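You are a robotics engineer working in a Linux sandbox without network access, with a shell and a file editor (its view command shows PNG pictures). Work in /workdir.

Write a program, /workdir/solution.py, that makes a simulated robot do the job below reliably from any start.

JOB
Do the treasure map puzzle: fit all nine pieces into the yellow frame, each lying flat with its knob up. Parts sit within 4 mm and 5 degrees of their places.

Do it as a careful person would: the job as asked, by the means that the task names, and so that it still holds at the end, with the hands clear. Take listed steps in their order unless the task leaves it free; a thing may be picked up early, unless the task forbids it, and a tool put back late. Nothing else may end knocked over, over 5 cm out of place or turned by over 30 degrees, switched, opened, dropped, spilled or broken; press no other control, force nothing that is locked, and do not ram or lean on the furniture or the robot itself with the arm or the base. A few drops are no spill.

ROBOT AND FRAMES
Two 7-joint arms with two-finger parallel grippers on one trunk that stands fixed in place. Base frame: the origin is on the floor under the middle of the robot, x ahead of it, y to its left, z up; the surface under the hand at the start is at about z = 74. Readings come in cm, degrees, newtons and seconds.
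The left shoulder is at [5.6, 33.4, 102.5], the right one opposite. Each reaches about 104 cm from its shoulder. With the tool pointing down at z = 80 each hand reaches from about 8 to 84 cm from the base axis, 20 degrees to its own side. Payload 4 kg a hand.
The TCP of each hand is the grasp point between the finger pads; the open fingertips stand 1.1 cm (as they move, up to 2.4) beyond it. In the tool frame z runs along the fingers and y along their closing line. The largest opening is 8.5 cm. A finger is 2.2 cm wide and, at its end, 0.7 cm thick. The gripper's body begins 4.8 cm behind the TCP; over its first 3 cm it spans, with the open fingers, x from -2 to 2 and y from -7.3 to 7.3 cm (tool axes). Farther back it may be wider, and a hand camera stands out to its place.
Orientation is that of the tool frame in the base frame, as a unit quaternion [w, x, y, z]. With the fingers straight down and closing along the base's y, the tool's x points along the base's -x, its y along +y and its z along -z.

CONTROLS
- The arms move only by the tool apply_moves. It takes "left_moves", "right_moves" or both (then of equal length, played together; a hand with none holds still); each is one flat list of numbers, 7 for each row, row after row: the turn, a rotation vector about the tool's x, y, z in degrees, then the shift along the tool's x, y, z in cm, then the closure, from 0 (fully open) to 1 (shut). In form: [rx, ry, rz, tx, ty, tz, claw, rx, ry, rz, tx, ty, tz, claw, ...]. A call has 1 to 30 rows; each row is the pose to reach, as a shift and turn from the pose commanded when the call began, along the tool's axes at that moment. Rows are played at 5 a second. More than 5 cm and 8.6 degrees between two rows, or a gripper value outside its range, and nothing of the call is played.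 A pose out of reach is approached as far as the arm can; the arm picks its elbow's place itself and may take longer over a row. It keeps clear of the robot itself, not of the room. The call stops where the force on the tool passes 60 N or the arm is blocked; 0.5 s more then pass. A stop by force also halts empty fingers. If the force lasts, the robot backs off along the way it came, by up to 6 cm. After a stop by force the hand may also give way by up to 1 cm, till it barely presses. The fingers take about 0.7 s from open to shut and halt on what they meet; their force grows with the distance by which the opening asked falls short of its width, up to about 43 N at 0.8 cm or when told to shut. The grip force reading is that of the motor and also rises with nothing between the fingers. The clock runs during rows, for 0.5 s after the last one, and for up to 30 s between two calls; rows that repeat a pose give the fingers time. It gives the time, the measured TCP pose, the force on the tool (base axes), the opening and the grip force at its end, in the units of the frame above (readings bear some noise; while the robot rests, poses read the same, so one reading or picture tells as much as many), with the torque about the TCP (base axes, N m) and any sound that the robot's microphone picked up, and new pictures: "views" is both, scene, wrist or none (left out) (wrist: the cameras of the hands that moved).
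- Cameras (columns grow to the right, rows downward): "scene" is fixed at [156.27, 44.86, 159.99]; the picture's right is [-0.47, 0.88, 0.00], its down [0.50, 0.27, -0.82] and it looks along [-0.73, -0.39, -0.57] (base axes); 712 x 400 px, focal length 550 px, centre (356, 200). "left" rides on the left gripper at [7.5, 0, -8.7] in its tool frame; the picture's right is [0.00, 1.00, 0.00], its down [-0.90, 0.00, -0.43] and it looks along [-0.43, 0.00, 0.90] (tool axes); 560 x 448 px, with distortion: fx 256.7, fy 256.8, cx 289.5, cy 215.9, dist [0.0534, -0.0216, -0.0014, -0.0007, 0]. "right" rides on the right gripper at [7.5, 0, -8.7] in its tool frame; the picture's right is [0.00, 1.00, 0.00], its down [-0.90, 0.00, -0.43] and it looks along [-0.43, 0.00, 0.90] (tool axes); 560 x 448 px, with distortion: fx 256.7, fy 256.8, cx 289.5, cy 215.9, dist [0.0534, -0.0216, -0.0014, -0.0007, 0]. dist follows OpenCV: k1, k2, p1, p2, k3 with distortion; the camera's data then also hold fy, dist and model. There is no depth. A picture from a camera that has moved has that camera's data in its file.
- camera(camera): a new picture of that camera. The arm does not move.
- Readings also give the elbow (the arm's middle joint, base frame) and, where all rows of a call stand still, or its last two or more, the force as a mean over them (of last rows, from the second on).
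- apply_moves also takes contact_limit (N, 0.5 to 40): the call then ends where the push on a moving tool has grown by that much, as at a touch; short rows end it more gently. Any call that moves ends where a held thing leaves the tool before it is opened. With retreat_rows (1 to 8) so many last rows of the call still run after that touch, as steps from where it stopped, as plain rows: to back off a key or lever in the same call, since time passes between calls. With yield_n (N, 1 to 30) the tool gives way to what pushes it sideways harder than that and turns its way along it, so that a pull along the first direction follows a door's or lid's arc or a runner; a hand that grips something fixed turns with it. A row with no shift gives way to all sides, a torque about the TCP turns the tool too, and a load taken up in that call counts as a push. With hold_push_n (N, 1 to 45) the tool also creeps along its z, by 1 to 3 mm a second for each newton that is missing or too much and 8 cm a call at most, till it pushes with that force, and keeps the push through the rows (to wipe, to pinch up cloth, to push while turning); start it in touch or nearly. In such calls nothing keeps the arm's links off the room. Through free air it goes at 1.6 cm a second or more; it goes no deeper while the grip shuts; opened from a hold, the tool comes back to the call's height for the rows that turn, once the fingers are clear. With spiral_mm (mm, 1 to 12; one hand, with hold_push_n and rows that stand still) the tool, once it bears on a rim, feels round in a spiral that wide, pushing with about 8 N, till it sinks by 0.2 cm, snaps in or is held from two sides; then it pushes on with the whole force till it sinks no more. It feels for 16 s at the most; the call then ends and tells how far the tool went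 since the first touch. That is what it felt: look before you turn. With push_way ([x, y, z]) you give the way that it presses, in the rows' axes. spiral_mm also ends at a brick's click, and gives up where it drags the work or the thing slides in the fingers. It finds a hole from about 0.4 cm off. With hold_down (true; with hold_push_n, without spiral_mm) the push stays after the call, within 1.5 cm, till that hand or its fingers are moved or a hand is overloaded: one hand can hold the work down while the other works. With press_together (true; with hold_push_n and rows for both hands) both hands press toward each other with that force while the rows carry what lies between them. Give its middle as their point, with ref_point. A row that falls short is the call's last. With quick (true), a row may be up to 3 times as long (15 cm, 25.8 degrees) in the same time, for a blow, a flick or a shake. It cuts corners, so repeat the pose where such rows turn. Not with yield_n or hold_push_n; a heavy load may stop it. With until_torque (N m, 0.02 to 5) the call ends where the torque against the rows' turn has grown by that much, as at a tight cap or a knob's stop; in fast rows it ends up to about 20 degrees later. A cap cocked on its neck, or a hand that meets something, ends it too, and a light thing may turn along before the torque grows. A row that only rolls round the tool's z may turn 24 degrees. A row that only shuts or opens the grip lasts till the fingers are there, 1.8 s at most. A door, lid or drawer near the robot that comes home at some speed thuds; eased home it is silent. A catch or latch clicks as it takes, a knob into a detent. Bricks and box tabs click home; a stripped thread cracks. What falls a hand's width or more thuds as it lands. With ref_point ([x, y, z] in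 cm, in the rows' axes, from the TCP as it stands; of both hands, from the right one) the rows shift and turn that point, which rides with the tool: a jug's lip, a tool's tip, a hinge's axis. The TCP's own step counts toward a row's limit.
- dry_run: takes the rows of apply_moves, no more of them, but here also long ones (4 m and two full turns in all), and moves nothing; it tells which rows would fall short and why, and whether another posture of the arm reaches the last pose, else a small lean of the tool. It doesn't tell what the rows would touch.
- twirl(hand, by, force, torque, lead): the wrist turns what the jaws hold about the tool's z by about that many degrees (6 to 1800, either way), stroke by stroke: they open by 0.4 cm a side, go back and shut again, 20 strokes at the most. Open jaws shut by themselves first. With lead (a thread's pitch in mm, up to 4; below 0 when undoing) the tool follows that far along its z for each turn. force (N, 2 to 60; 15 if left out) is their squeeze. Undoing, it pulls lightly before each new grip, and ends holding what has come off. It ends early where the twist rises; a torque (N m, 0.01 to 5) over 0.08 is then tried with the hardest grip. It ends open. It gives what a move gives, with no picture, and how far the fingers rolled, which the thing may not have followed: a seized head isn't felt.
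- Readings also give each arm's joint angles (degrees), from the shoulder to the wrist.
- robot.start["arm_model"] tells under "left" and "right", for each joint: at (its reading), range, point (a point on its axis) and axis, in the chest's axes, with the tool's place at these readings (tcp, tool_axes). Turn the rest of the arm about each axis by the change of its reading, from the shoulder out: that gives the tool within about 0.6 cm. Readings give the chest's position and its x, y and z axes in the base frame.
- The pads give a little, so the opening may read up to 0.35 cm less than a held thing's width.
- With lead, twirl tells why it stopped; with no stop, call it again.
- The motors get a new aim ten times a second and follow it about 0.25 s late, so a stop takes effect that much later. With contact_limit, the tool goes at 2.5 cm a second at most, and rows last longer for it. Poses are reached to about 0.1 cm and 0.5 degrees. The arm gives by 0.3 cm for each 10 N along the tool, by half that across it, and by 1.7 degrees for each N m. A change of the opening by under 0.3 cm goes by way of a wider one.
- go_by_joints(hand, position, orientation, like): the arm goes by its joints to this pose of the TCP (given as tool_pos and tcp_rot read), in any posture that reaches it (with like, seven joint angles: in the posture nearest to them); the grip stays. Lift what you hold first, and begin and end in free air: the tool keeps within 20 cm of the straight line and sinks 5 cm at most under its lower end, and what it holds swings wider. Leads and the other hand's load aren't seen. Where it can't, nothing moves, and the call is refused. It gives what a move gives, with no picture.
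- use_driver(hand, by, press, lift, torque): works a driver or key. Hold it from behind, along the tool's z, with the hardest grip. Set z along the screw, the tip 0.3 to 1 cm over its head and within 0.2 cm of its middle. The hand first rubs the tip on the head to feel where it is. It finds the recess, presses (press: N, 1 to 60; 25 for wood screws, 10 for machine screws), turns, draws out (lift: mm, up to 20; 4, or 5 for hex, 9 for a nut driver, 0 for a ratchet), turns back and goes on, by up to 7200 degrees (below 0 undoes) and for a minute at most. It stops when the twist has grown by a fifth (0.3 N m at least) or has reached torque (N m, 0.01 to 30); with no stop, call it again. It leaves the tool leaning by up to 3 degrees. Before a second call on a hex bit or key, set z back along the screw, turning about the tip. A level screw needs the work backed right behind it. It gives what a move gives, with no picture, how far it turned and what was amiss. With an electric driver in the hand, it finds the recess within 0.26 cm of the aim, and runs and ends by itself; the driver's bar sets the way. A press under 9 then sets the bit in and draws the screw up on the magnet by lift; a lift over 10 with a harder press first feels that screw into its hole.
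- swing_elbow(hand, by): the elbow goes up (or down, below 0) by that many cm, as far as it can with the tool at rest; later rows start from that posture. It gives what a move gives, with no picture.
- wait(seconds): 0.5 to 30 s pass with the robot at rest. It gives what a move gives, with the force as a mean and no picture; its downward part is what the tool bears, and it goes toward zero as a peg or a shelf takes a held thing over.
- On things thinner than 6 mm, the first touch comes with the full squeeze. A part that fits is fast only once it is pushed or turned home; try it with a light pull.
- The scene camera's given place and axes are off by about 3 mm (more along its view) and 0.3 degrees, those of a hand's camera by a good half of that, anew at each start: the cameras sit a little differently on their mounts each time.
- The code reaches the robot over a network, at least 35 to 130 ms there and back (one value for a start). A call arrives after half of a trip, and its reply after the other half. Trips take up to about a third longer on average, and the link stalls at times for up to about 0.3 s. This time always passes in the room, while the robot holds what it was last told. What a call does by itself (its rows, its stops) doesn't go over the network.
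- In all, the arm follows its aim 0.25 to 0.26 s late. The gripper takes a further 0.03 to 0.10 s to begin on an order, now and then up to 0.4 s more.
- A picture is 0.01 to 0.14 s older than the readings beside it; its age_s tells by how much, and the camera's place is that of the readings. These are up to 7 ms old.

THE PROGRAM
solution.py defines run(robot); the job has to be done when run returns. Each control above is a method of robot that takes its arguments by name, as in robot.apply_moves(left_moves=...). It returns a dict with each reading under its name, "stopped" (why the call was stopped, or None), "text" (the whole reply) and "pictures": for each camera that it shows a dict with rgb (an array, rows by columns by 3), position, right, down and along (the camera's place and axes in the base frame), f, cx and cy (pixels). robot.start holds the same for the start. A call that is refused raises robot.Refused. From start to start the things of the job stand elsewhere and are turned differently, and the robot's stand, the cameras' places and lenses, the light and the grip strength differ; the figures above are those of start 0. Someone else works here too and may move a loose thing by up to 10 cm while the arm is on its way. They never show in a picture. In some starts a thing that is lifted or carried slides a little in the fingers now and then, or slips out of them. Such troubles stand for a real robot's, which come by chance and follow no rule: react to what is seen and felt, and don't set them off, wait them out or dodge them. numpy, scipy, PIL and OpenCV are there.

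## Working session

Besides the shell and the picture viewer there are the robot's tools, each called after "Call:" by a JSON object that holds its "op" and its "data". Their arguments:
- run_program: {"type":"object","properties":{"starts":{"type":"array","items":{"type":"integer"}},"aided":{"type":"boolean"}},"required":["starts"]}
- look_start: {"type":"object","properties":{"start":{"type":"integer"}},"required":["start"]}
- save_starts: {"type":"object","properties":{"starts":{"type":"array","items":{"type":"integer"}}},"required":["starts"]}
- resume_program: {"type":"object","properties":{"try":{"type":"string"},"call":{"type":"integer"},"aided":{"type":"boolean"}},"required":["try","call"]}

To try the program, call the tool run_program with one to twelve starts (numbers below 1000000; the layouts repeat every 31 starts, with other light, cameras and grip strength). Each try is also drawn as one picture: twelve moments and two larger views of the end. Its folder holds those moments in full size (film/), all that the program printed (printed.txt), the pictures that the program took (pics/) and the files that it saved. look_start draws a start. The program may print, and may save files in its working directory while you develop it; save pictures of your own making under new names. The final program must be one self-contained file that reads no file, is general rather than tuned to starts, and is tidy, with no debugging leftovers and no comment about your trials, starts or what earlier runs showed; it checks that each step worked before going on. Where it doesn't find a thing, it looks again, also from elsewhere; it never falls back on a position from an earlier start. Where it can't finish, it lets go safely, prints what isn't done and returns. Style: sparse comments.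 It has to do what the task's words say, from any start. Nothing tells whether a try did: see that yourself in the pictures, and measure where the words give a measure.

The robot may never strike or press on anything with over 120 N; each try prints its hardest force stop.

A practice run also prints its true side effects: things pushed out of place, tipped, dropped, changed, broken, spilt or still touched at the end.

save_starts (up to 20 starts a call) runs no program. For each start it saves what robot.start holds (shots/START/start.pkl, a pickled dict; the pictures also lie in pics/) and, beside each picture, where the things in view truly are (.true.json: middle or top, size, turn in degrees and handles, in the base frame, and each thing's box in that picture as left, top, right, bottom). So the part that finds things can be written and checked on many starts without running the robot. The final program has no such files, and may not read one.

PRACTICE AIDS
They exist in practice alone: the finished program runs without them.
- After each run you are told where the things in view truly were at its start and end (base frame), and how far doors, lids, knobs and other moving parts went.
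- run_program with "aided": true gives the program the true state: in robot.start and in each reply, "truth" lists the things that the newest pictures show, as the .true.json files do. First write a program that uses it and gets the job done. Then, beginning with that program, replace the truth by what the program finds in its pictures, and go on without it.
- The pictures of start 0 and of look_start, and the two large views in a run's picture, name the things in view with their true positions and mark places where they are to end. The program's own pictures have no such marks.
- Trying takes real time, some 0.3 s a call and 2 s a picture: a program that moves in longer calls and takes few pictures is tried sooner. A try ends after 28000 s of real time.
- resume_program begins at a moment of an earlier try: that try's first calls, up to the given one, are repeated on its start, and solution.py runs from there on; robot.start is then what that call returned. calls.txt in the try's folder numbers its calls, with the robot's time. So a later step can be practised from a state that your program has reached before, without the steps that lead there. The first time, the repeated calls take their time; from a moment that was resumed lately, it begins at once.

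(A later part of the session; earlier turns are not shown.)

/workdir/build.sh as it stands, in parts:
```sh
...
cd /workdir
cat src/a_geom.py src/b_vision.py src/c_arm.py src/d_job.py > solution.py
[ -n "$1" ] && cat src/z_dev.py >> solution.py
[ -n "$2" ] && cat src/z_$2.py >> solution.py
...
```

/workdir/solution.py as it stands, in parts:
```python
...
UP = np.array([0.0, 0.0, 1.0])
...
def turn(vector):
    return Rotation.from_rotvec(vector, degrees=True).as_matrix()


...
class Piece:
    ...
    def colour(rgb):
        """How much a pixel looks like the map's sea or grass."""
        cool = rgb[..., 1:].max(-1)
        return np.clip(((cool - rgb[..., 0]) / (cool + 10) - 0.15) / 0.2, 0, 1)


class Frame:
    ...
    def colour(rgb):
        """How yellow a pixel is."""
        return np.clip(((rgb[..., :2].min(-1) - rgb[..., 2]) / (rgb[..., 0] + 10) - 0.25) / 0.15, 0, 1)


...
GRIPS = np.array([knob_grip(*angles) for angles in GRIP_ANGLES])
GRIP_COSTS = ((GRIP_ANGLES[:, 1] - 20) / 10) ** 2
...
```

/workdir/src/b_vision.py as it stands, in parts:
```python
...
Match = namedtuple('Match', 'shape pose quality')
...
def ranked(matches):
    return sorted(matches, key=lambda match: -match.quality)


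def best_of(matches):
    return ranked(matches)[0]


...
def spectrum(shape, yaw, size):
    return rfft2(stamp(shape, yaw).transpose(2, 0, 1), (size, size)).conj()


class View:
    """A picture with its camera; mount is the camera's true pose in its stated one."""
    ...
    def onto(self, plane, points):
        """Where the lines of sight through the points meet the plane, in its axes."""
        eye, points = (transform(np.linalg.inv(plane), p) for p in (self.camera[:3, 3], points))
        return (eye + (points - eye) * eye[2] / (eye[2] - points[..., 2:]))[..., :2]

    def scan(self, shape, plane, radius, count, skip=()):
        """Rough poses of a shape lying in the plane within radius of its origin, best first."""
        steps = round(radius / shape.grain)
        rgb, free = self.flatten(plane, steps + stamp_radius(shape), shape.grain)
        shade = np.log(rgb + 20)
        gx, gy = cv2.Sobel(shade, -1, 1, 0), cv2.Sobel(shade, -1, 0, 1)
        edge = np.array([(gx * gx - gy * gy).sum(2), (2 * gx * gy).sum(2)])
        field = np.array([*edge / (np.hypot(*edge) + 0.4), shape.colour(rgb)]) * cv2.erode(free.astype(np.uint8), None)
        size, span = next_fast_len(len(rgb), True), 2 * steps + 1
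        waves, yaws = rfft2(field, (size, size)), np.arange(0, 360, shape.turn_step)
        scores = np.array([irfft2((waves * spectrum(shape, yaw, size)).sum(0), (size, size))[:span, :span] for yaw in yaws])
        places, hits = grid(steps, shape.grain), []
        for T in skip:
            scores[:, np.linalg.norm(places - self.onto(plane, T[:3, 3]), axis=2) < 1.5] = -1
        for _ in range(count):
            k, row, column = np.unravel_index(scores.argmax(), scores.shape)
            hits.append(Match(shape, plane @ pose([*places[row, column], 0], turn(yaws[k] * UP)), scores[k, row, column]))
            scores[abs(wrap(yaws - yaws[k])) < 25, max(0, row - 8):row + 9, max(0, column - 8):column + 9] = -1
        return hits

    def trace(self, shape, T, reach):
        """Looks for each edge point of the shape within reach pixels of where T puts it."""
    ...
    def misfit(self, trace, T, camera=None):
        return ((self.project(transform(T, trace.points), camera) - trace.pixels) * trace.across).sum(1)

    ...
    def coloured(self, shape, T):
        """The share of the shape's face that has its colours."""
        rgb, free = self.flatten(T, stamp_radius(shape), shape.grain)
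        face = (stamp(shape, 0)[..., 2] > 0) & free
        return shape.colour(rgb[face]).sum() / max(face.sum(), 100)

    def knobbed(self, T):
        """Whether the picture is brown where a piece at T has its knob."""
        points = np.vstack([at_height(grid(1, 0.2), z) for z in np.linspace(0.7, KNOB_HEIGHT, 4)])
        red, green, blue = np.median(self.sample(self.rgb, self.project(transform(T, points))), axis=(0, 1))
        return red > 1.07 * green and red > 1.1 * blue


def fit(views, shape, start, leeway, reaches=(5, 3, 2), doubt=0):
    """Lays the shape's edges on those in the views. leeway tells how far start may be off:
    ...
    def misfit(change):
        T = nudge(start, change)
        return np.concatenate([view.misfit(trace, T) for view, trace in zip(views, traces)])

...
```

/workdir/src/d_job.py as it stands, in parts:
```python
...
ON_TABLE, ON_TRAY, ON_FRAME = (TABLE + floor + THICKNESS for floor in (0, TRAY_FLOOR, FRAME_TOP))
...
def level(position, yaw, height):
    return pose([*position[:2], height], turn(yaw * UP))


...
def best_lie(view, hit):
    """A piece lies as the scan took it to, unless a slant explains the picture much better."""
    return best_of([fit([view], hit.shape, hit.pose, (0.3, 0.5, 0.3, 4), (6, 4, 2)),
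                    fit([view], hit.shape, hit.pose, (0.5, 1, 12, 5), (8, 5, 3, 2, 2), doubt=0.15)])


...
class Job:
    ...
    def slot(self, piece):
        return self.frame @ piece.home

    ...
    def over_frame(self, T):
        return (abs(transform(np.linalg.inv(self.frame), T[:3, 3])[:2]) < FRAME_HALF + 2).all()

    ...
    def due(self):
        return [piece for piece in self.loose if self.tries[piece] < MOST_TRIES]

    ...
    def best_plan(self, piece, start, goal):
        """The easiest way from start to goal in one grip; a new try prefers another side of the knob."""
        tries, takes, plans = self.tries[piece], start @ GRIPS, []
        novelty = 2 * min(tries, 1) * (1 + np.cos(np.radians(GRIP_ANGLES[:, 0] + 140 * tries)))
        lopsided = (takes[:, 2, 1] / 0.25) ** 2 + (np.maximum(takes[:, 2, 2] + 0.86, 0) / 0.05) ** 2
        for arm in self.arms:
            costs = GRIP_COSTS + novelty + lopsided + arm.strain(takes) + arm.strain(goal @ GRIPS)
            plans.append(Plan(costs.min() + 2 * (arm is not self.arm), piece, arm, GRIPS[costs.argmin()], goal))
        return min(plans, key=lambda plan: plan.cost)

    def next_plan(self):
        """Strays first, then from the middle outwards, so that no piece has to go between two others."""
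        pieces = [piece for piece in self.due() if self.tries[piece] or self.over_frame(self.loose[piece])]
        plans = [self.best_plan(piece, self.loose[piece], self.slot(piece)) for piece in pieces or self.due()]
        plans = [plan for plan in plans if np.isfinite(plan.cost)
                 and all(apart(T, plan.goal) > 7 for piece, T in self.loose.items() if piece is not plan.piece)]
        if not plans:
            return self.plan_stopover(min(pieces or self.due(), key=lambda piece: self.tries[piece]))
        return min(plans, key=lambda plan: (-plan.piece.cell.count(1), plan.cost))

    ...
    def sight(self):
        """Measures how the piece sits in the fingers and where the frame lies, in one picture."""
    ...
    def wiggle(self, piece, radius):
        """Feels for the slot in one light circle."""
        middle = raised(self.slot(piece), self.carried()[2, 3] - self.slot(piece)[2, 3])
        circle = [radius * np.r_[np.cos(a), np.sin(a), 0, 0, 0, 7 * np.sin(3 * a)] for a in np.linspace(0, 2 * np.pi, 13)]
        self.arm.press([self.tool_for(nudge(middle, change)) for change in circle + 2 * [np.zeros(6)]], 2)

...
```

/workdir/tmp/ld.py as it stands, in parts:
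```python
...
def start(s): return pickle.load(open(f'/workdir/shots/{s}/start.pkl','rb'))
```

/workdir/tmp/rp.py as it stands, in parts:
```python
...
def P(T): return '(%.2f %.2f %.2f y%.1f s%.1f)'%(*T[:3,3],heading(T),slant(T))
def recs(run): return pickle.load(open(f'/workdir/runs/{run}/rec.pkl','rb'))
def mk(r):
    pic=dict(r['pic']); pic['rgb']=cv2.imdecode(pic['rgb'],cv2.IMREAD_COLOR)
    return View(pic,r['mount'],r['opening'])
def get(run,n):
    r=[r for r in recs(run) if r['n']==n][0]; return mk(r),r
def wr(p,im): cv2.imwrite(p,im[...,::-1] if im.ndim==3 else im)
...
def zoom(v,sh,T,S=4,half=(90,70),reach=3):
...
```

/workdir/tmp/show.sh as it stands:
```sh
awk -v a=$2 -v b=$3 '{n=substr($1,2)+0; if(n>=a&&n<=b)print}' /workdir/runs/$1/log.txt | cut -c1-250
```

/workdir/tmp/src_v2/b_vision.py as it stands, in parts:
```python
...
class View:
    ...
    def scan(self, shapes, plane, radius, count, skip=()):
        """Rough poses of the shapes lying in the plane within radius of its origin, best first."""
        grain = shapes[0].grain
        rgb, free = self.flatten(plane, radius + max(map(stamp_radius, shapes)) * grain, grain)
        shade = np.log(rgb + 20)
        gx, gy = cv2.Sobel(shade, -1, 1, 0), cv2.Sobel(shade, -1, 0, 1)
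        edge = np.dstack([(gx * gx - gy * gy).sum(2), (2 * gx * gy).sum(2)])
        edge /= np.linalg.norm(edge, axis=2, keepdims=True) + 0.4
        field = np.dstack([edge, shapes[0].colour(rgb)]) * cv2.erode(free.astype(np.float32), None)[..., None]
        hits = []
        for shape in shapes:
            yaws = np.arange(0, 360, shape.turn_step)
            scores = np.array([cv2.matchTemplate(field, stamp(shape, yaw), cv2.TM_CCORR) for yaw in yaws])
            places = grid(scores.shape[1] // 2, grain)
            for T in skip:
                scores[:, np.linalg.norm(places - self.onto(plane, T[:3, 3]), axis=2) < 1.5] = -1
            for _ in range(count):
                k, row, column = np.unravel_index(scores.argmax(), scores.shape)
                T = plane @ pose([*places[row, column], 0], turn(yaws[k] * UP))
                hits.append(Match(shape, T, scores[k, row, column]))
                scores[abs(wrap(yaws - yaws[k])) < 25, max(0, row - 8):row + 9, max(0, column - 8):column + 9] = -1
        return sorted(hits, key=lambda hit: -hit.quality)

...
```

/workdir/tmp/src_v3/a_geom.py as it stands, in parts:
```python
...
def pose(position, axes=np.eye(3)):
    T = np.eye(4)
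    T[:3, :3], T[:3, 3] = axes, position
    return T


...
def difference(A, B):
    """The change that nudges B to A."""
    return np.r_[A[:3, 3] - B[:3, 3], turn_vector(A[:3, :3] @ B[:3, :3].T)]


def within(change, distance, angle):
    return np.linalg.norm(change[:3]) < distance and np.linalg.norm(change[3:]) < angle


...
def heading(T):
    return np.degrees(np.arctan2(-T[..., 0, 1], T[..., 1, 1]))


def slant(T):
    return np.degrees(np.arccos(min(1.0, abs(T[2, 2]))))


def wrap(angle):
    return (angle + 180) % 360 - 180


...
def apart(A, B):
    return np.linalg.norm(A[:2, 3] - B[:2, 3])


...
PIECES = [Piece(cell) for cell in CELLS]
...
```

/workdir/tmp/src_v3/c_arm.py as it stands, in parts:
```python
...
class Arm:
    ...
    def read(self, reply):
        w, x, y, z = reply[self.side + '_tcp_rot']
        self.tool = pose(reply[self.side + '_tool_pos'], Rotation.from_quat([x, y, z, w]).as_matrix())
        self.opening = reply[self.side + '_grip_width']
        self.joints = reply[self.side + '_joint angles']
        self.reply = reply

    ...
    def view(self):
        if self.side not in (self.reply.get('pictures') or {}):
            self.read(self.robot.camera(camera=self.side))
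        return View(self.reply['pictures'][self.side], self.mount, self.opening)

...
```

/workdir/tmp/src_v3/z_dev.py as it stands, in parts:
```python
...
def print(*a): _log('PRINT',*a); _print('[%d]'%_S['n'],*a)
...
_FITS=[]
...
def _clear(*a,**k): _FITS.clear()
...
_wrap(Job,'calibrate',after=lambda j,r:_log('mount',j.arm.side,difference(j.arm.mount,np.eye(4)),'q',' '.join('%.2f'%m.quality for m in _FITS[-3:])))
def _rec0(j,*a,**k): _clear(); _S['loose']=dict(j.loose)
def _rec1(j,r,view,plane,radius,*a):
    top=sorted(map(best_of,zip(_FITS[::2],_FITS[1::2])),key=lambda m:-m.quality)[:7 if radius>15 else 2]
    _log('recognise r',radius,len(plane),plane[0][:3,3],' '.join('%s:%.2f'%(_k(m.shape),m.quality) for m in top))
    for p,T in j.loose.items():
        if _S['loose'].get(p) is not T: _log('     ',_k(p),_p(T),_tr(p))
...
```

```bash
cd /workdir && bash tmp/show.sh 013_start18 1 14 | grep -E "recognise|  1 \(" ; bash tmp/show.sh 013_start18 105 120; echo; bash tmp/show.sh 013_start5 80 103; echo; bash tmp/show.sh 013_start17 1 231 | grep -B6 -A12 "WIGGLE 0.3"; grep -h "STOP\|fell short" runs/013_*/log.txt | cut -c1-200
```

```text
[8 24s] recognise r 20 1 [ 62.04 -52.06  75.4 ] 3:0.95 6:0.95 0:0.89 4:0.79 2:0.47 5:0.45 8:0.44
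[8 24s] recognise r 20 2 [ 62.04 -52.06  74.6 ] 3:0.95 0:0.89 8:0.39 8:0.38 5:0.33 2:0.32 7:0.27
[14 46s] recognise r 20 1 [62.01  7.88 75.4 ] 5:0.93 7:0.91 8:0.91 2:0.81 7:0.70 1:0.55 6:0.48
[14 46s]       1 (62.28 26.90 75.33 y-75.7 s0.0) TRUE(62.54 27.22 74.67 y-75.0 s0.0) tilt 0
[105 265s]    lower touched True tips 75.31 F [0.6, 0.6, -0.4]
[106 267s]    frame True q 0.82 0.82 (62.04 -22.13 75.43 y-88.9 s0.0) TRUE(62.00 -22.10 75.40 y-89.0 s0.0) tilt 0
[106 267s]    sits 5 True q 0.73 [-0.08  0.05 -0.01  2.11] (61.84 -28.25 75.31 y-86.8 s0.0) TRUE(61.81 -28.22 75.27 y-86.0 s0.0) tilt 0
[106 267s] == PIECE 1 right cost 2.0 tilt 25 twist 18 39 stretch 70 43 goal (57.37 -21.98 75.32 y-88.9 s0.0)
[108 274s] recognise r 1.6 1 [62.28 26.9  75.33] 1:0.42 0:0.33
[108 274s] PRINT Setback: the piece of row 3, column 2 does not lie as it did
[109 279s]    frame True q 0.92 0.92 (62.04 -22.08 75.39 y-88.9 s0.0) TRUE(62.00 -22.10 75.40 y-89.0 s0.0) tilt 0
[111 286s] recognise r 20 1 [62.28 26.9  75.4 ] 8:0.71 6:0.58 1:0.57 2:0.42 2:0.31 1:0.28 0:0.26
[111 286s]       8 (58.50 6.54 75.49 y-151.8 s1.1) TRUE(58.65 6.72 75.37 y-152.0 s0.0) tilt 0
[111 286s]       1 (62.46 27.17 74.65 y-75.4 s7.8) TRUE(62.54 27.22 74.67 y-75.0 s0.0) tilt 0
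[114 293s] EXAMINE 1 0.64 0.60 0.59 0.59 0.58 0.57 0.56 0.56 0.44 0.32 (62.48 27.16 74.71 y-75.2 s0.0) TRUE(62.54 27.22 74.67 y-75.0 s0.0) tilt 0
[114 293s] PRINT   examined (62.48 27.16 74.71 y-75.2 s0.0)
[114 293s] == PIECE 1 left cost 4.3 tilt 20 twist -49 -22 stretch 51 66 goal (57.36 -21.93 75.32 y-88.9 s0.0)
[115 297s] recognise r 1.6 1 [62.48 27.16 74.71] 1:0.66 6:0.42
[115 297s]       1 (62.41 27.21 74.59 y-75.0 s0.0) TRUE(62.54 27.22 74.67 y-75.0 s0.0) tilt 0
[116 301s]    lower touched True tips 74.62 F [-0.1, 0.6, 0.1]
[118 304s]    picked w 1.18 (62.41 27.21 74.62 y-75.0 s0.0) grip err [ 0.    0.07 -0.02 -0.21  0.13  0.13] j [-21.4, 50.9, -28.5, 94.2, 9.4, 28.3, 51.4]
[120 310s]    frame True q 0.87 0.87 (61.87 -22.18 75.40 y-88.8 s0.0) TRUE(62.00 -22.10 75.40 y-89.0 s0.0) tilt 0
[120 310s]    sight q firm 0.76 level 0.73 tilt 0.51 moved [-0.14 -0.04 -0.    0.01  0.02 -0.13] to slot [-0.04  0.07  4.25 -0.27 -0.23 -0.24] (57.15 -21.97 79.57 y-89.1 s0.4) TRUE(57.34 -21.97 79.57 y-89.0 s0.0) tilt 0

[80 198s] EXAMINE 1 0.67 0.66 0.66 0.66 0.63 0.58 0.56 0.55 0.52 0.30 (71.05 8.73 76.04 y-116.9 s22.3) TRUE(71.12 8.67 75.67 y-121.0 s0.0) tilt 21
[80 198s] PRINT   examined (71.05 8.73 76.04 y-116.9 s22.3)
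[80 198s] == PIECE 1 right cost 4.7 tilt 10 twist 50 -16 stretch 69 65 goal (66.79 0.71 75.32 y173.0 s0.0)
[83 213s] recognise r 1.6 1 [71.05  8.73 76.04] 1:0.68 0:0.35
[83 213s]       1 (71.16 8.87 75.89 y-117.2 s22.3) TRUE(71.12 8.67 75.67 y-121.0 s0.0) tilt 21
[84 217s]    lower touched True tips 75.47 F [-1.0, 0.4, 0.4]
[86 220s]    picked w 1.16 (71.15 8.88 75.82 y-117.1 s22.3) grip err [ 0.03 -0.03 -0.   -0.01  0.07  0.17] j [17.0, 71.8, -11.1, 39.9, -22.8, 58.6, 71.6]
[87 222s]    move fell short [-0.07 -0.19 -0.09  3.78  0.08 -0.72] stretch 75.3 twist 50 [27.7, 81.1, 0.6, 2.9, -12.2, 88.5, 54.2]
[88 223s]    move fell short [-0.21 -0.23 -0.11  3.04 -0.16 -0.33] stretch 75.3 twist 50 [28.1, 81.1, 1.0, 2.8, -11.8, 88.8, 54.1]
[88 223s] PRINT Setback: the right hand did not get where it should
[90 227s]    lower touched True tips 75.70 F [-0.4, -0.3, 0.4] err [  4.4    8.19   0.51  20.12 -12.98  66.86]
[93 234s]    frame True q 0.89 0.89 (65.96 -3.90 75.42 y173.0 s0.1) TRUE(66.00 -3.90 75.40 y173.0 s0.0) tilt 0
[97 247s] EXAMINE 1 0.63 0.62 0.60 0.58 0.57 0.56 0.53 0.50 0.47 0.39 (71.14 8.76 76.05 y-116.2 s22.6) TRUE(71.22 8.66 75.67 y-120.0 s0.0) tilt 21
[97 247s] PRINT   examined (71.14 8.76 76.05 y-116.2 s22.6)
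[97 247s] == PIECE 1 left cost 2.6 tilt 25 twist -9 -70 stretch 62 66 goal (66.77 0.71 75.32 y173.0 s0.0)
[98 251s] recognise r 1.6 1 [71.14  8.76 76.05] 3:0.80 1:0.67
[98 251s]       1 (71.09 8.77 75.95 y-116.6 s22.6) TRUE(71.22 8.66 75.67 y-120.0 s0.0) tilt 21
[99 255s]    lower touched True tips 75.93 F [0.2, -0.2, 1.0]
[101 258s]    picked w 1.21 (71.10 8.86 75.75 y-116.6 s22.6) grip err [-0.02  0.    0.01  0.24  0.02  0.04] j [30.1, 57.3, 1.4, 68.0, 26.3, 43.5, -14.1]
[103 263s]    frame True q 0.85 0.85 (65.87 -3.99 75.42 y172.9 s0.2) TRUE(66.00 -3.90 75.40 y173.0 s0.0) tilt 0
[103 263s]    sight q firm 0.61 level 0.55 tilt 0.52 moved [-0.07 -0.1  -0.    0.    0.01  0.33] to slot [-0.08 -0.06  3.98  0.08 -0.1   0.45] (66.60 0.56 79.30 y173.3 s0.1) TRUE(66.69 0.55 79.37 y174.0 s0.0) tilt 2

[180 457s]    sight q firm 0.78 level 0.71 tilt 0.54 moved [-0.   -0.02 -0.   -0.05  0.01 -0.38] to slot [-0.06  0.02  3.94  0.26  0.21 -0.41] (59.58 -15.51 79.26 y-99.8 s0.3) TRUE(59.61 -15.45 79.27 y-100.0 s0.0) tilt 3
[181 460s]    frame True q 0.86 0.86 (56.05 -8.91 75.44 y-99.3 s0.1) TRUE(56.10 -9.00 75.40 y-99.0 s0.0) tilt 0
[181 460s]    sight q firm 0.83 level 0.73 tilt 0.51 moved [-0.02  0.01 -0.   -0.02  0.01 -0.18] to slot [-0.02  0.13  1.05  0.16  0.21 -0.16] (59.63 -15.41 76.37 y-99.5 s0.3) TRUE(59.71 -15.35 76.27 y-99.0 s0.0) tilt 3
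[182 463s]    lower touched True tips 76.33 F [0.2, -0.2, -0.3] err [ 0.02  0.12  0.77  0.16  0.21 -0.16]
[183 466s]    WIGGLE 0.12 [ 0.05 -0.01  0.64  0.19 -0.12 -0.13]
[184 470s]    WIGGLE 0.2 [-0.11 -0.01  0.49 -0.17  0.15  0.08]
[185 473s]    WIGGLE 0.3 [ 0.05  0.01  0.   -0.15 -0.14 -0.14]
[187 476s]    lower touched True tips 75.31 F [-0.2, -0.4, 0.4]
[188 477s]    frame True q 0.84 0.84 (56.02 -8.78 75.41 y-99.1 s0.1) TRUE(56.10 -8.90 75.40 y-99.0 s0.0) tilt 0
[188 477s]    sits 8 True q 0.72 [ 0.04 -0.01 -0.01 -0.04] (59.67 -15.42 75.31 y-99.2 s0.0) TRUE(59.71 -15.45 75.27 y-99.0 s0.0) tilt 0
[188 477s] == PIECE 0 right cost 0.6 tilt 20 twist -86 42 stretch 46 49 goal (52.40 -1.95 75.32 y-99.1 s0.0)
[190 486s] recognise r 1.6 1 [ 48.94 -45.3   75.41] 0:0.85 0:0.70
[190 486s]       0 (49.10 -45.10 75.50 y84.6 s0.0) TRUE(49.09 -45.24 75.37 y85.0 s0.0) tilt 0
[191 490s]    lower touched True tips 75.41 F [-0.3, 0.8, 0.1]
[193 492s]    picked w 1.19 (49.10 -45.08 75.41 y84.5 s0.0) grip err [-0.05  0.04  0.02 -0.    0.37 -0.07] j [19.6, 45.2, 32.0, 105.8, -3.6, 36.3, -92.8]
[196 498s] PRINT DROP 0 at [ 49.13 -25.6 ] in frame [17.69 -4.13]
[196 498s] PRINT Setback: test drop
[199 505s]    frame True q 0.92 0.92 (56.04 -8.74 75.37 y-99.1 s0.0) TRUE(56.10 -8.90 75.40 y-99.0 s0.0) tilt 0
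[200 508s] recognise r 20 1 [ 49.06 -25.49  75.4 ] 7:0.84 1:0.83 5:0.83 6:0.76 0:0.64 2:0.59 0:0.37
[87 222s]    move fell short [-0.07 -0.19 -0.09  3.78  0.08 -0.72] stretch 75.3 twist 50 [27.7, 81.1, 0.6, 2.9, -12.2, 88.5, 54.2]
[88 223s]    move fell short [-0.21 -0.23 -0.11  3.04 -0.16 -0.33] stretch 75.3 twist 50 [28.1, 81.1, 1.0, 2.8, -11.8, 88.8, 54.1]
```

```bash
cd /workdir && cat > tmp/v6.py <<'E'
exec(open('/workdir/tmp/rp.py').read())
ims=[];z=[]
for run,n,k in [('013_start18',14,1),('013_start18',108,1),('013_start18',115,1)]:
    v,r=get(run,n)
    ims.append(v.rgb.astype(np.uint8))
    m=fit([v],PIECES[k],r['truth'][k][0],(0.5,0.2,0.3,3),(8,5,3,2)); print(n,m.quality,P(m.pose))
    z.append(zoom(v,PIECES[k],m.pose,S=4,half=(69,56)))
z=np.hstack(z); a=np.hstack(ims)
wr('/workdir/tmp/v6.png',np.vstack([a[:,:z.shape[1]],z]))
E
python3 tmp/v6.py
```

```text
14 0.7604041798778706 (62.48 27.34 74.67 y-75.2 s0.0)
108 0.5112771669582081 (62.53 27.22 74.63 y-74.9 s0.0)
115 0.6554394332533044 (62.41 27.21 74.62 y-75.0 s0.0)
```

View /workdir/tmp/v6.png

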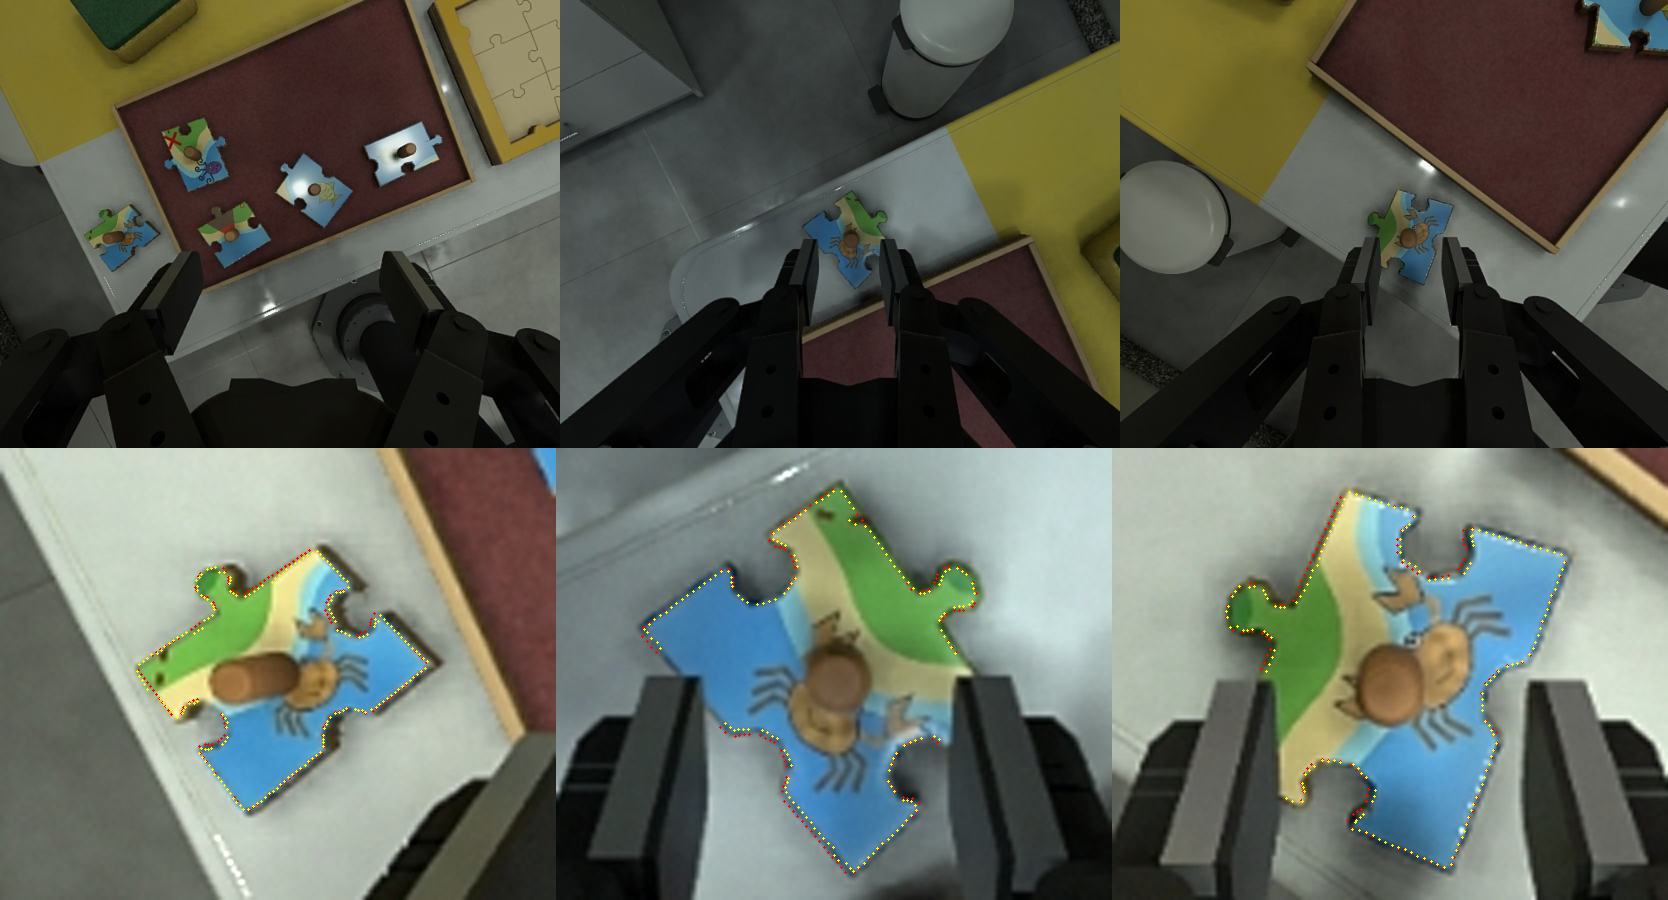

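```bash
cd /workdir && cat > tmp/v7.py <<'E'
from rp import *
rows=[]
def agree(v,shape,trace,T,cap):
    tolerance = max(0.6, 0.045 * v.focal[0] / abs(v.camera[2, 3] - T[2, 3]))
    agrees = np.zeros(len(shape.edges))
    m=v.misfit(trace, T)
    if len(m): m=m-np.clip(np.median(m),-cap,cap)
    agrees[trace.found] = np.exp(-0.5 * (m / tolerance) ** 2)
    return min(agrees @ facing / max(trace.seen @ facing, 15) for facing in shape.edges[:, 3:5].T ** 2)
for run in sys.argv[2:]:
    for r in recs(run):
        if r['by'] not in ('search','look_round','pick'): continue
        fs=[f for f in r['fits'] if f[0]!='F' and f[0] not in r['seated']]
        if not fs: continue
        v=mk(r); done=[]
        for k,T,q in sorted(fs,key=lambda f:-f[2]):
            if any(k==k2 and within(difference(T,T2),1,10) for k2,T2 in done): continue
            done.append((k,T))
            tr=r['truth'].get(k)
            if tr is None: continue
            ok=apart(tr[0],T)<1 and abs(wrap(heading(T)-heading(tr[0])))<8
            on=min(apart(t[0],T) for kk,t in r['truth'].items() if kk!='F')<1.5
            p=PIECES[k]; t=v.trace(p,T,2); t3=v.trace(p,T,3)
            rows.append((run,r['n'],r['by'],k,ok,on,tr[0][2,3]<74.9 and tr[1]<3,r['by']=='pick',q,agree(v,p,t,T,0),agree(v,p,t,T,1),agree(v,p,t3,T,1.5),np.median(v.misfit(t,T)),v.knobbed(T),v.coloured(p,T)))
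pickle.dump(rows,open(sys.argv[1],'wb'))
E
cd tmp; (python3 v7.py s1.pkl $(cd ../runs; ls -d 012_* 009_* 013_start1*) &  python3 v7.py s2.pkl $(cd ../runs; ls -d 011_* 010_* 013_start2* 013_start[56]); wait); cat > v8.py <<'E'
import pickle,numpy as np
np.set_printoptions(precision=2,suppress=True,linewidth=200)
R=pickle.load(open('s1.pkl','rb'))+pickle.load(open('s2.pkl','rb'))
A=np.array([r[4:] for r in R],float)
ok,on,tab,pick,q,q0,q1,q2,med,kn,col=A.T
for nm,m in (('true table pick',ok*tab*pick),('true table search',ok*tab*(1-pick)),('true other pick',ok*(1-tab)*pick),('true other search',ok*(1-tab)*(1-pick))):
    m=m>0; print(nm,m.sum(),'med',np.percentile(med[m],[5,50,95]))
    for x in (q0,q1,q2): print('   ',np.percentile(x[m],[0,2,10,25,50]))
for nm,m in (('false on piece',(1-ok)*on*kn*(col>.15)),('false elsewhere',(1-ok)*(1-on)*kn*(col>.15))):
    m=m>0; print(nm,m.sum())
    if m.sum():
        for x in (q0,q1,q2): print('   ',np.percentile(x[m],[50,75,90,98,100]))
for i in np.where((ok*tab)>0)[0]: print(R[i][:4],A[i,4:])
E
python3 v8.py
```

```text
true table pick 12 med [0.   0.   0.25]
    [0.59 0.61 0.66 0.71 0.75]
    [0.62 0.63 0.67 0.71 0.75]
    [0.59 0.6  0.65 0.69 0.72]
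true table search 21 med [0.   0.25 0.5 ]
    [0.41 0.43 0.48 0.58 0.69]
    [0.46 0.47 0.49 0.58 0.74]
    [0.46 0.46 0.49 0.58 0.73]
true other pick 395 med [-0.25  0.    0.25]
    [0.41 0.58 0.71 0.79 0.83]
    [0.41 0.6  0.73 0.8  0.84]
    [0.41 0.59 0.72 0.79 0.84]
true other search 818 med [-0.25  0.    0.25]
    [0.38 0.41 0.45 0.75 0.88]
    [0.37 0.41 0.45 0.78 0.89]
    [0.28 0.38 0.44 0.77 0.88]
false on piece 1443
    [0.45 0.53 0.64 0.74 0.84]
    [0.46 0.55 0.64 0.74 0.84]
    [0.46 0.55 0.64 0.74 0.84]
false elsewhere 5
    [0.41 0.43 0.5  0.53 0.54]
    [0.41 0.43 0.5  0.53 0.54]
    [0.41 0.41 0.41 0.41 0.41]
('009_start1', 16, 'search', 0) [0.64 0.6  0.72 0.71 0.5  1.   0.6 ]
('009_start1', 84, 'search', 0) [0.66 0.78 0.85 0.81 0.25 1.   0.34]
('009_start1', 90, 'search', 0) [0.46 0.46 0.46 0.46 0.25 0.   0.46]
('009_start1', 94, 'search', 0) [0.5  0.66 0.68 0.68 0.12 1.   0.62]
('009_start1', 113, 'search', 0) [0.43 0.58 0.58 0.58 0.   1.   0.64]
('009_start1', 117, 'search', 0) [0.52 0.7  0.7  0.68 0.   1.   0.52]
('009_start1', 118, 'pick', 0) [0.67 0.82 0.82 0.82 0.   1.   0.66]
('009_start9', 14, 'search', 7) [0.75 0.69 0.8  0.79 0.25 1.   0.46]
('009_start9', 53, 'search', 7) [0.69 0.77 0.88 0.88 0.25 1.   0.48]
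('009_start9', 54, 'pick', 7) [0.79 0.77 0.77 0.73 0.   1.   0.52]
('012_start5', 25, 'look_round', 4) [0.63 0.64 0.64 0.64 0.   1.   0.15]
('012_start5', 29, 'pick', 4) [0.68 0.69 0.69 0.68 0.   1.   0.4 ]
('012_start5', 50, 'look_round', 3) [0.65 0.8  0.85 0.85 0.25 1.   0.38]
('012_start5', 54, 'pick', 3) [0.75 0.76 0.77 0.72 0.25 1.   0.38]
('012_start5', 209, 'look_round', 6) [0.54 0.72 0.78 0.76 0.25 1.   0.58]
('012_start5', 213, 'pick', 6) [0.81 0.82 0.86 0.76 0.25 1.   0.71]
('013_start18', 14, 'look_round', 1) [0.55 0.54 0.55 0.55 0.5  1.   0.48]
('013_start18', 108, 'pick', 1) [0.42 0.59 0.62 0.59 0.25 1.   0.59]
('013_start18', 111, 'look_round', 1) [0.57 0.72 0.79 0.79 0.25 1.   0.42]
('013_start18', 115, 'pick', 1) [0.67 0.65 0.67 0.65 0.25 1.   0.49]
('010_start1', 9, 'search', 0) [0.74 0.73 0.74 0.73 0.25 1.   0.54]
('010_start1', 88, 'pick', 0) [0.74 0.76 0.76 0.75 0.   1.   0.65]
('011_start5', 66, 'search', 3) [0.57 0.73 0.79 0.79 0.25 1.   0.38]
('011_start5', 67, 'pick', 3) [0.75 0.74 0.74 0.74 0.   1.   0.48]
('011_start5', 234, 'search', 0) [0.54 0.7  0.79 0.79 0.25 1.   0.31]
('011_start5', 235, 'pick', 0) [0.7  0.72 0.72 0.7  0.   1.   0.46]
('013_start20', 16, 'look_round', 2) [0.51 0.49 0.49 0.49 0.   1.   0.21]
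('013_start20', 26, 'look_round', 2) [0.5  0.48 0.49 0.47 0.25 1.   0.75]
('013_start20', 137, 'look_round', 2) [0.41 0.41 0.56 0.56 0.75 1.   0.79]
('013_start20', 178, 'look_round', 2) [0.53 0.67 0.77 0.77 0.25 1.   0.81]
('013_start20', 196, 'pick', 2) [0.69 0.85 0.85 0.83 0.   1.   0.79]
('013_start5', 51, 'look_round', 3) [0.64 0.78 0.82 0.83 0.25 1.   0.38]
('013_start5', 55, 'pick', 3) [0.72 0.73 0.73 0.69 0.   1.   0.27]
```

```bash
cd /workdir && cat > tmp/v9.py <<'E'
from rp import *
def agreement(self, shape, trace, T):
    tolerance = max(0.6, 0.045 * self.focal[0] / abs(self.camera[2, 3] - T[2, 3]))
    agrees = np.zeros(len(shape.edges))
    m=self.misfit(trace, T)
    if len(m): m=m-np.clip(np.median(m),-1,1)
    agrees[trace.found] = np.exp(-0.5 * (m / tolerance) ** 2)
    return min(agrees @ facing / max(trace.seen @ facing, 15) for facing in shape.edges[:, 3:5].T ** 2)
old=View.agreement
R=pickle.load(open('s1.pkl','rb'))+pickle.load(open('s2.pkl','rb'))
tab=sorted({r[:4] for r in R if r[4] and r[6]}); rng=np.random.default_rng(0)
oth=sorted({r[:4] for r in R if r[4] and not r[6] and r[8]>.5}); oth=[oth[i] for i in sorted(rng.choice(len(oth),150,False))]
C={}
def slanted(view,hit): return fit([view], hit.shape, hit.pose, (0.5, 1, 12, 5), (8, 5, 3, 2, 2), doubt=0.15)
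def A(view,hit): return best_of([fit([view], hit.shape, hit.pose, (0.3, 0.5, 0.3, 4), (6, 4, 2)),slanted(view,hit)])
def B(view,hit): return best_of([fit([view], hit.shape, hit.pose, (1, 1, 0.3, 4), (6, 4, 2, 2)),slanted(view,hit)])
def D(view,hit):
    T=hit.pose; sight=T[:3,3]-view.camera[:3,3]; low=pose(T[:3,3]-0.8*sight/sight[2],T[:3,:3])
    return best_of([fit([view], hit.shape, hit.pose, (0.3, 0.5, 0.3, 4), (6, 4, 2)),fit([view], hit.shape, low, (0.3, 0.5, 0.3, 4), (6, 4, 2),doubt=.03),slanted(view,hit)])
for nm,S in (('table',tab),('other',oth)):
    out=[]
    for run,n,by,k in S:
        if run not in C: C={run:recs(run)}
        r=[r for r in C[run] if r['n']==n][0]; v=mk(r); T,tilt=r['truth'][k]
        if tilt>3: continue
        plane=pose([*T[:2,3],ON_TRAY]); plane=pose([*(T[:2,3]+v.onto(plane,T[:3,3])),ON_TRAY])
        hit=v.scan(PIECES[k],plane,1.6,1)[0]; row=[]
        for ag in (old,agreement):
            View.agreement=ag
            for f in (A,B,D):
                m=f(v,hit); row.append((m.quality,m.pose[2,3]-T[2,3],slant(m.pose)))
        out.append(row)
    out=np.array(out); print(nm,len(out))
    for i,l in enumerate('A B D A+ B+ D+'.split()):
        print('  ',l,'q',np.percentile(out[:,i,0],[0,10,25,50]),'dz',np.percentile(out[:,i,1],[0,10,50,90,100]),'slanted',(out[:,i,2]>3).sum())
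E
cd tmp; python3 v9.py
```

```text
table 33
   A q [0.39 0.45 0.52 0.57] dz [-0.38 -0.13  0.02  0.63  0.94] slanted 16
   B q [0.58 0.63 0.66 0.75] dz [-0.46 -0.41 -0.13  0.22  0.86] slanted 0
   D q [0.59 0.63 0.67 0.72] dz [-0.38 -0.34 -0.21 -0.02  0.16] slanted 0
   A+ q [0.45 0.5  0.57 0.63] dz [-0.38 -0.13  0.02  0.65  0.94] slanted 17
   B+ q [0.61 0.67 0.73 0.78] dz [-0.46 -0.41 -0.13  0.22  0.86] slanted 0
   D+ q [0.62 0.66 0.72 0.76] dz [-0.38 -0.34 -0.21 -0.02  0.16] slanted 0
other 122
   A q [0.5  0.82 0.86 0.91] dz [-0.54 -0.04  0.1   0.2   0.29] slanted 1
   B q [0.63 0.82 0.87 0.92] dz [-0.47 -0.1   0.13  0.25  0.36] slanted 0
   D q [0.5  0.82 0.86 0.91] dz [-0.54 -0.04  0.1   0.2   0.29] slanted 1
   A+ q [0.5  0.83 0.87 0.92] dz [-0.54 -0.04  0.1   0.2   0.29] slanted 1
   B+ q [0.63 0.82 0.87 0.92] dz [-0.47 -0.1   0.13  0.25  0.36] slanted 0
   D+ q [0.5  0.83 0.87 0.92] dz [-0.54 -0.04  0.1   0.2   0.29] slanted 1
```

```bash
cd /workdir && python3 - <<'E'
p='src/d_job.py'; s=open(p).read()
def rep(a,b):
    global s
    assert s.count(a)==1,a
    s=s.replace(a,b)
rep("(0.3, 0.5, 0.3, 4), (6, 4, 2)),","(1, 1, 0.3, 4), (6, 4, 2, 2)),")
rep('''        for arm in self.arms:
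            costs = GRIP_COSTS + novelty + lopsided + arm.strain(takes) + arm.strain(goal @ GRIPS)
''','''        lifts = level(start[:2, 3], heading(start), start[2, 3]) @ GRIPS
        for arm in self.arms:
            strain = np.maximum(arm.strain(takes), arm.strain(lifts)) + arm.strain(goal @ GRIPS)
            costs = GRIP_COSTS + novelty + lopsided + strain
''')
rep('''        circle = [radius * np.r_[np.cos(a), np.sin(a), 0, 0, 0, 7 * np.sin(3 * a)] for a in np.linspace(0, 2 * np.pi, 13)]
''','''        angles = np.linspace(0, 2 * np.pi, 13)
        circle = [radius * np.r_[np.cos(a), np.sin(a), 0, 0, 0, 7 * np.sin(3 * a)] for a in angles]
''')
rep('''        pieces = [piece for piece in self.due() if self.tries[piece] or self.over_frame(self.loose[piece])]
        plans = [self.best_plan(piece, self.loose[piece], self.slot(piece)) for piece in pieces or self.due()]
''','''        strays = [piece for piece in self.due() if self.tries[piece] or self.over_frame(self.loose[piece])]
        pieces = strays or self.due()
        plans = [self.best_plan(piece, self.loose[piece], self.slot(piece)) for piece in pieces]
''')
rep("min(pieces or self.due(), key=lambda piece: self.tries[piece])","min(pieces, key=lambda piece: self.tries[piece])")
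open(p,'w').write(s)
p='src/b_vision.py'; s=open(p).read()
rep('''        field = np.array([*edge / (np.hypot(*edge) + 0.4), shape.colour(rgb)]) * cv2.erode(free.astype(np.uint8), None)
''','''        field = np.array([*edge / (np.hypot(*edge) + 0.4), shape.colour(rgb)])
        field *= cv2.erode(free.astype(np.uint8), None)
''')
rep('''        scores = np.array([irfft2((waves * spectrum(shape, yaw, size)).sum(0), (size, size))[:span, :span] for yaw in yaws])
''','''        scores = np.array([irfft2((waves * spectrum(shape, yaw, size)).sum(0), (size, size))[:span, :span]
                           for yaw in yaws])
''')
rep('''            hits.append(Match(shape, plane @ pose([*places[row, column], 0], turn(yaws[k] * UP)), scores[k, row, column]))
''','''            T = plane @ pose([*places[row, column], 0], turn(yaws[k] * UP))
            hits.append(Match(shape, T, scores[k, row, column]))
''')
open(p,'w').write(s)
p='src/z_dev.py'; s=open(p).read()
rep("top=sorted(map(best_of,zip(_FITS[::2],_FITS[1::2])),key=lambda m:-m.quality)","top=ranked(_LIES)")
rep("def _rec0(j,*a,**k): _clear();","_LIES=[]; _bl=best_lie\ndef best_lie(*a):\n    r=_bl(*a); _LIES.append(r); return r\ndef _rec0(j,*a,**k): _LIES.clear(); _clear();")
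open(p,'w').write(s)
E
./build.sh; awk 'length>120{print FILENAME": "FNR": "length}' solution.py; python3 -m pyflakes solution.py 2>&1 | head; python3 - <<'E'
import re,collections
s=open('/workdir/solution.py').read()
c=collections.Counter(re.findall(r'[A-Za-z_]\w*',s))
import ast
for n in ast.walk(ast.parse(s)):
    nm=getattr(n,'name',None) if isinstance(n,(ast.FunctionDef,ast.ClassDef)) else n.id if isinstance(n,ast.Name) else n.attr if isinstance(n,ast.Attribute) and isinstance(n.ctx,ast.Store) else None
    if nm and c[nm]==1 and not hasattr(__builtins__,nm): print('once',nm)
E
grep -n -B4 "^Trace\|^OPEN\|^Hold" solution.py | cat -A | cut -c1-80; ./build.sh dev
```

```text
977 solution.py
python3.13: No module named pyflakes
once run
180-EMPTY_FRAME = Frame()$
181-$
182-$
183-$
184:Trace = namedtuple('Trace', 'points pixels across found seen')$
--$
399-            view.camera = view.stated @ mount$
400-    return mount, nudge(frame, change[6:])$
401-$
402-$
403:OPEN, AJAR, SHUT = 0.0, 0.62, 1.0$
--$
560-                    hand=self.side, position=self.aim[:3, 3].tolist(), orien
561-            self.aim = self.tool$
562-$
563-$
564:Hold = namedtuple('Hold', 'piece pose origin')$
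1070 solution.py
```

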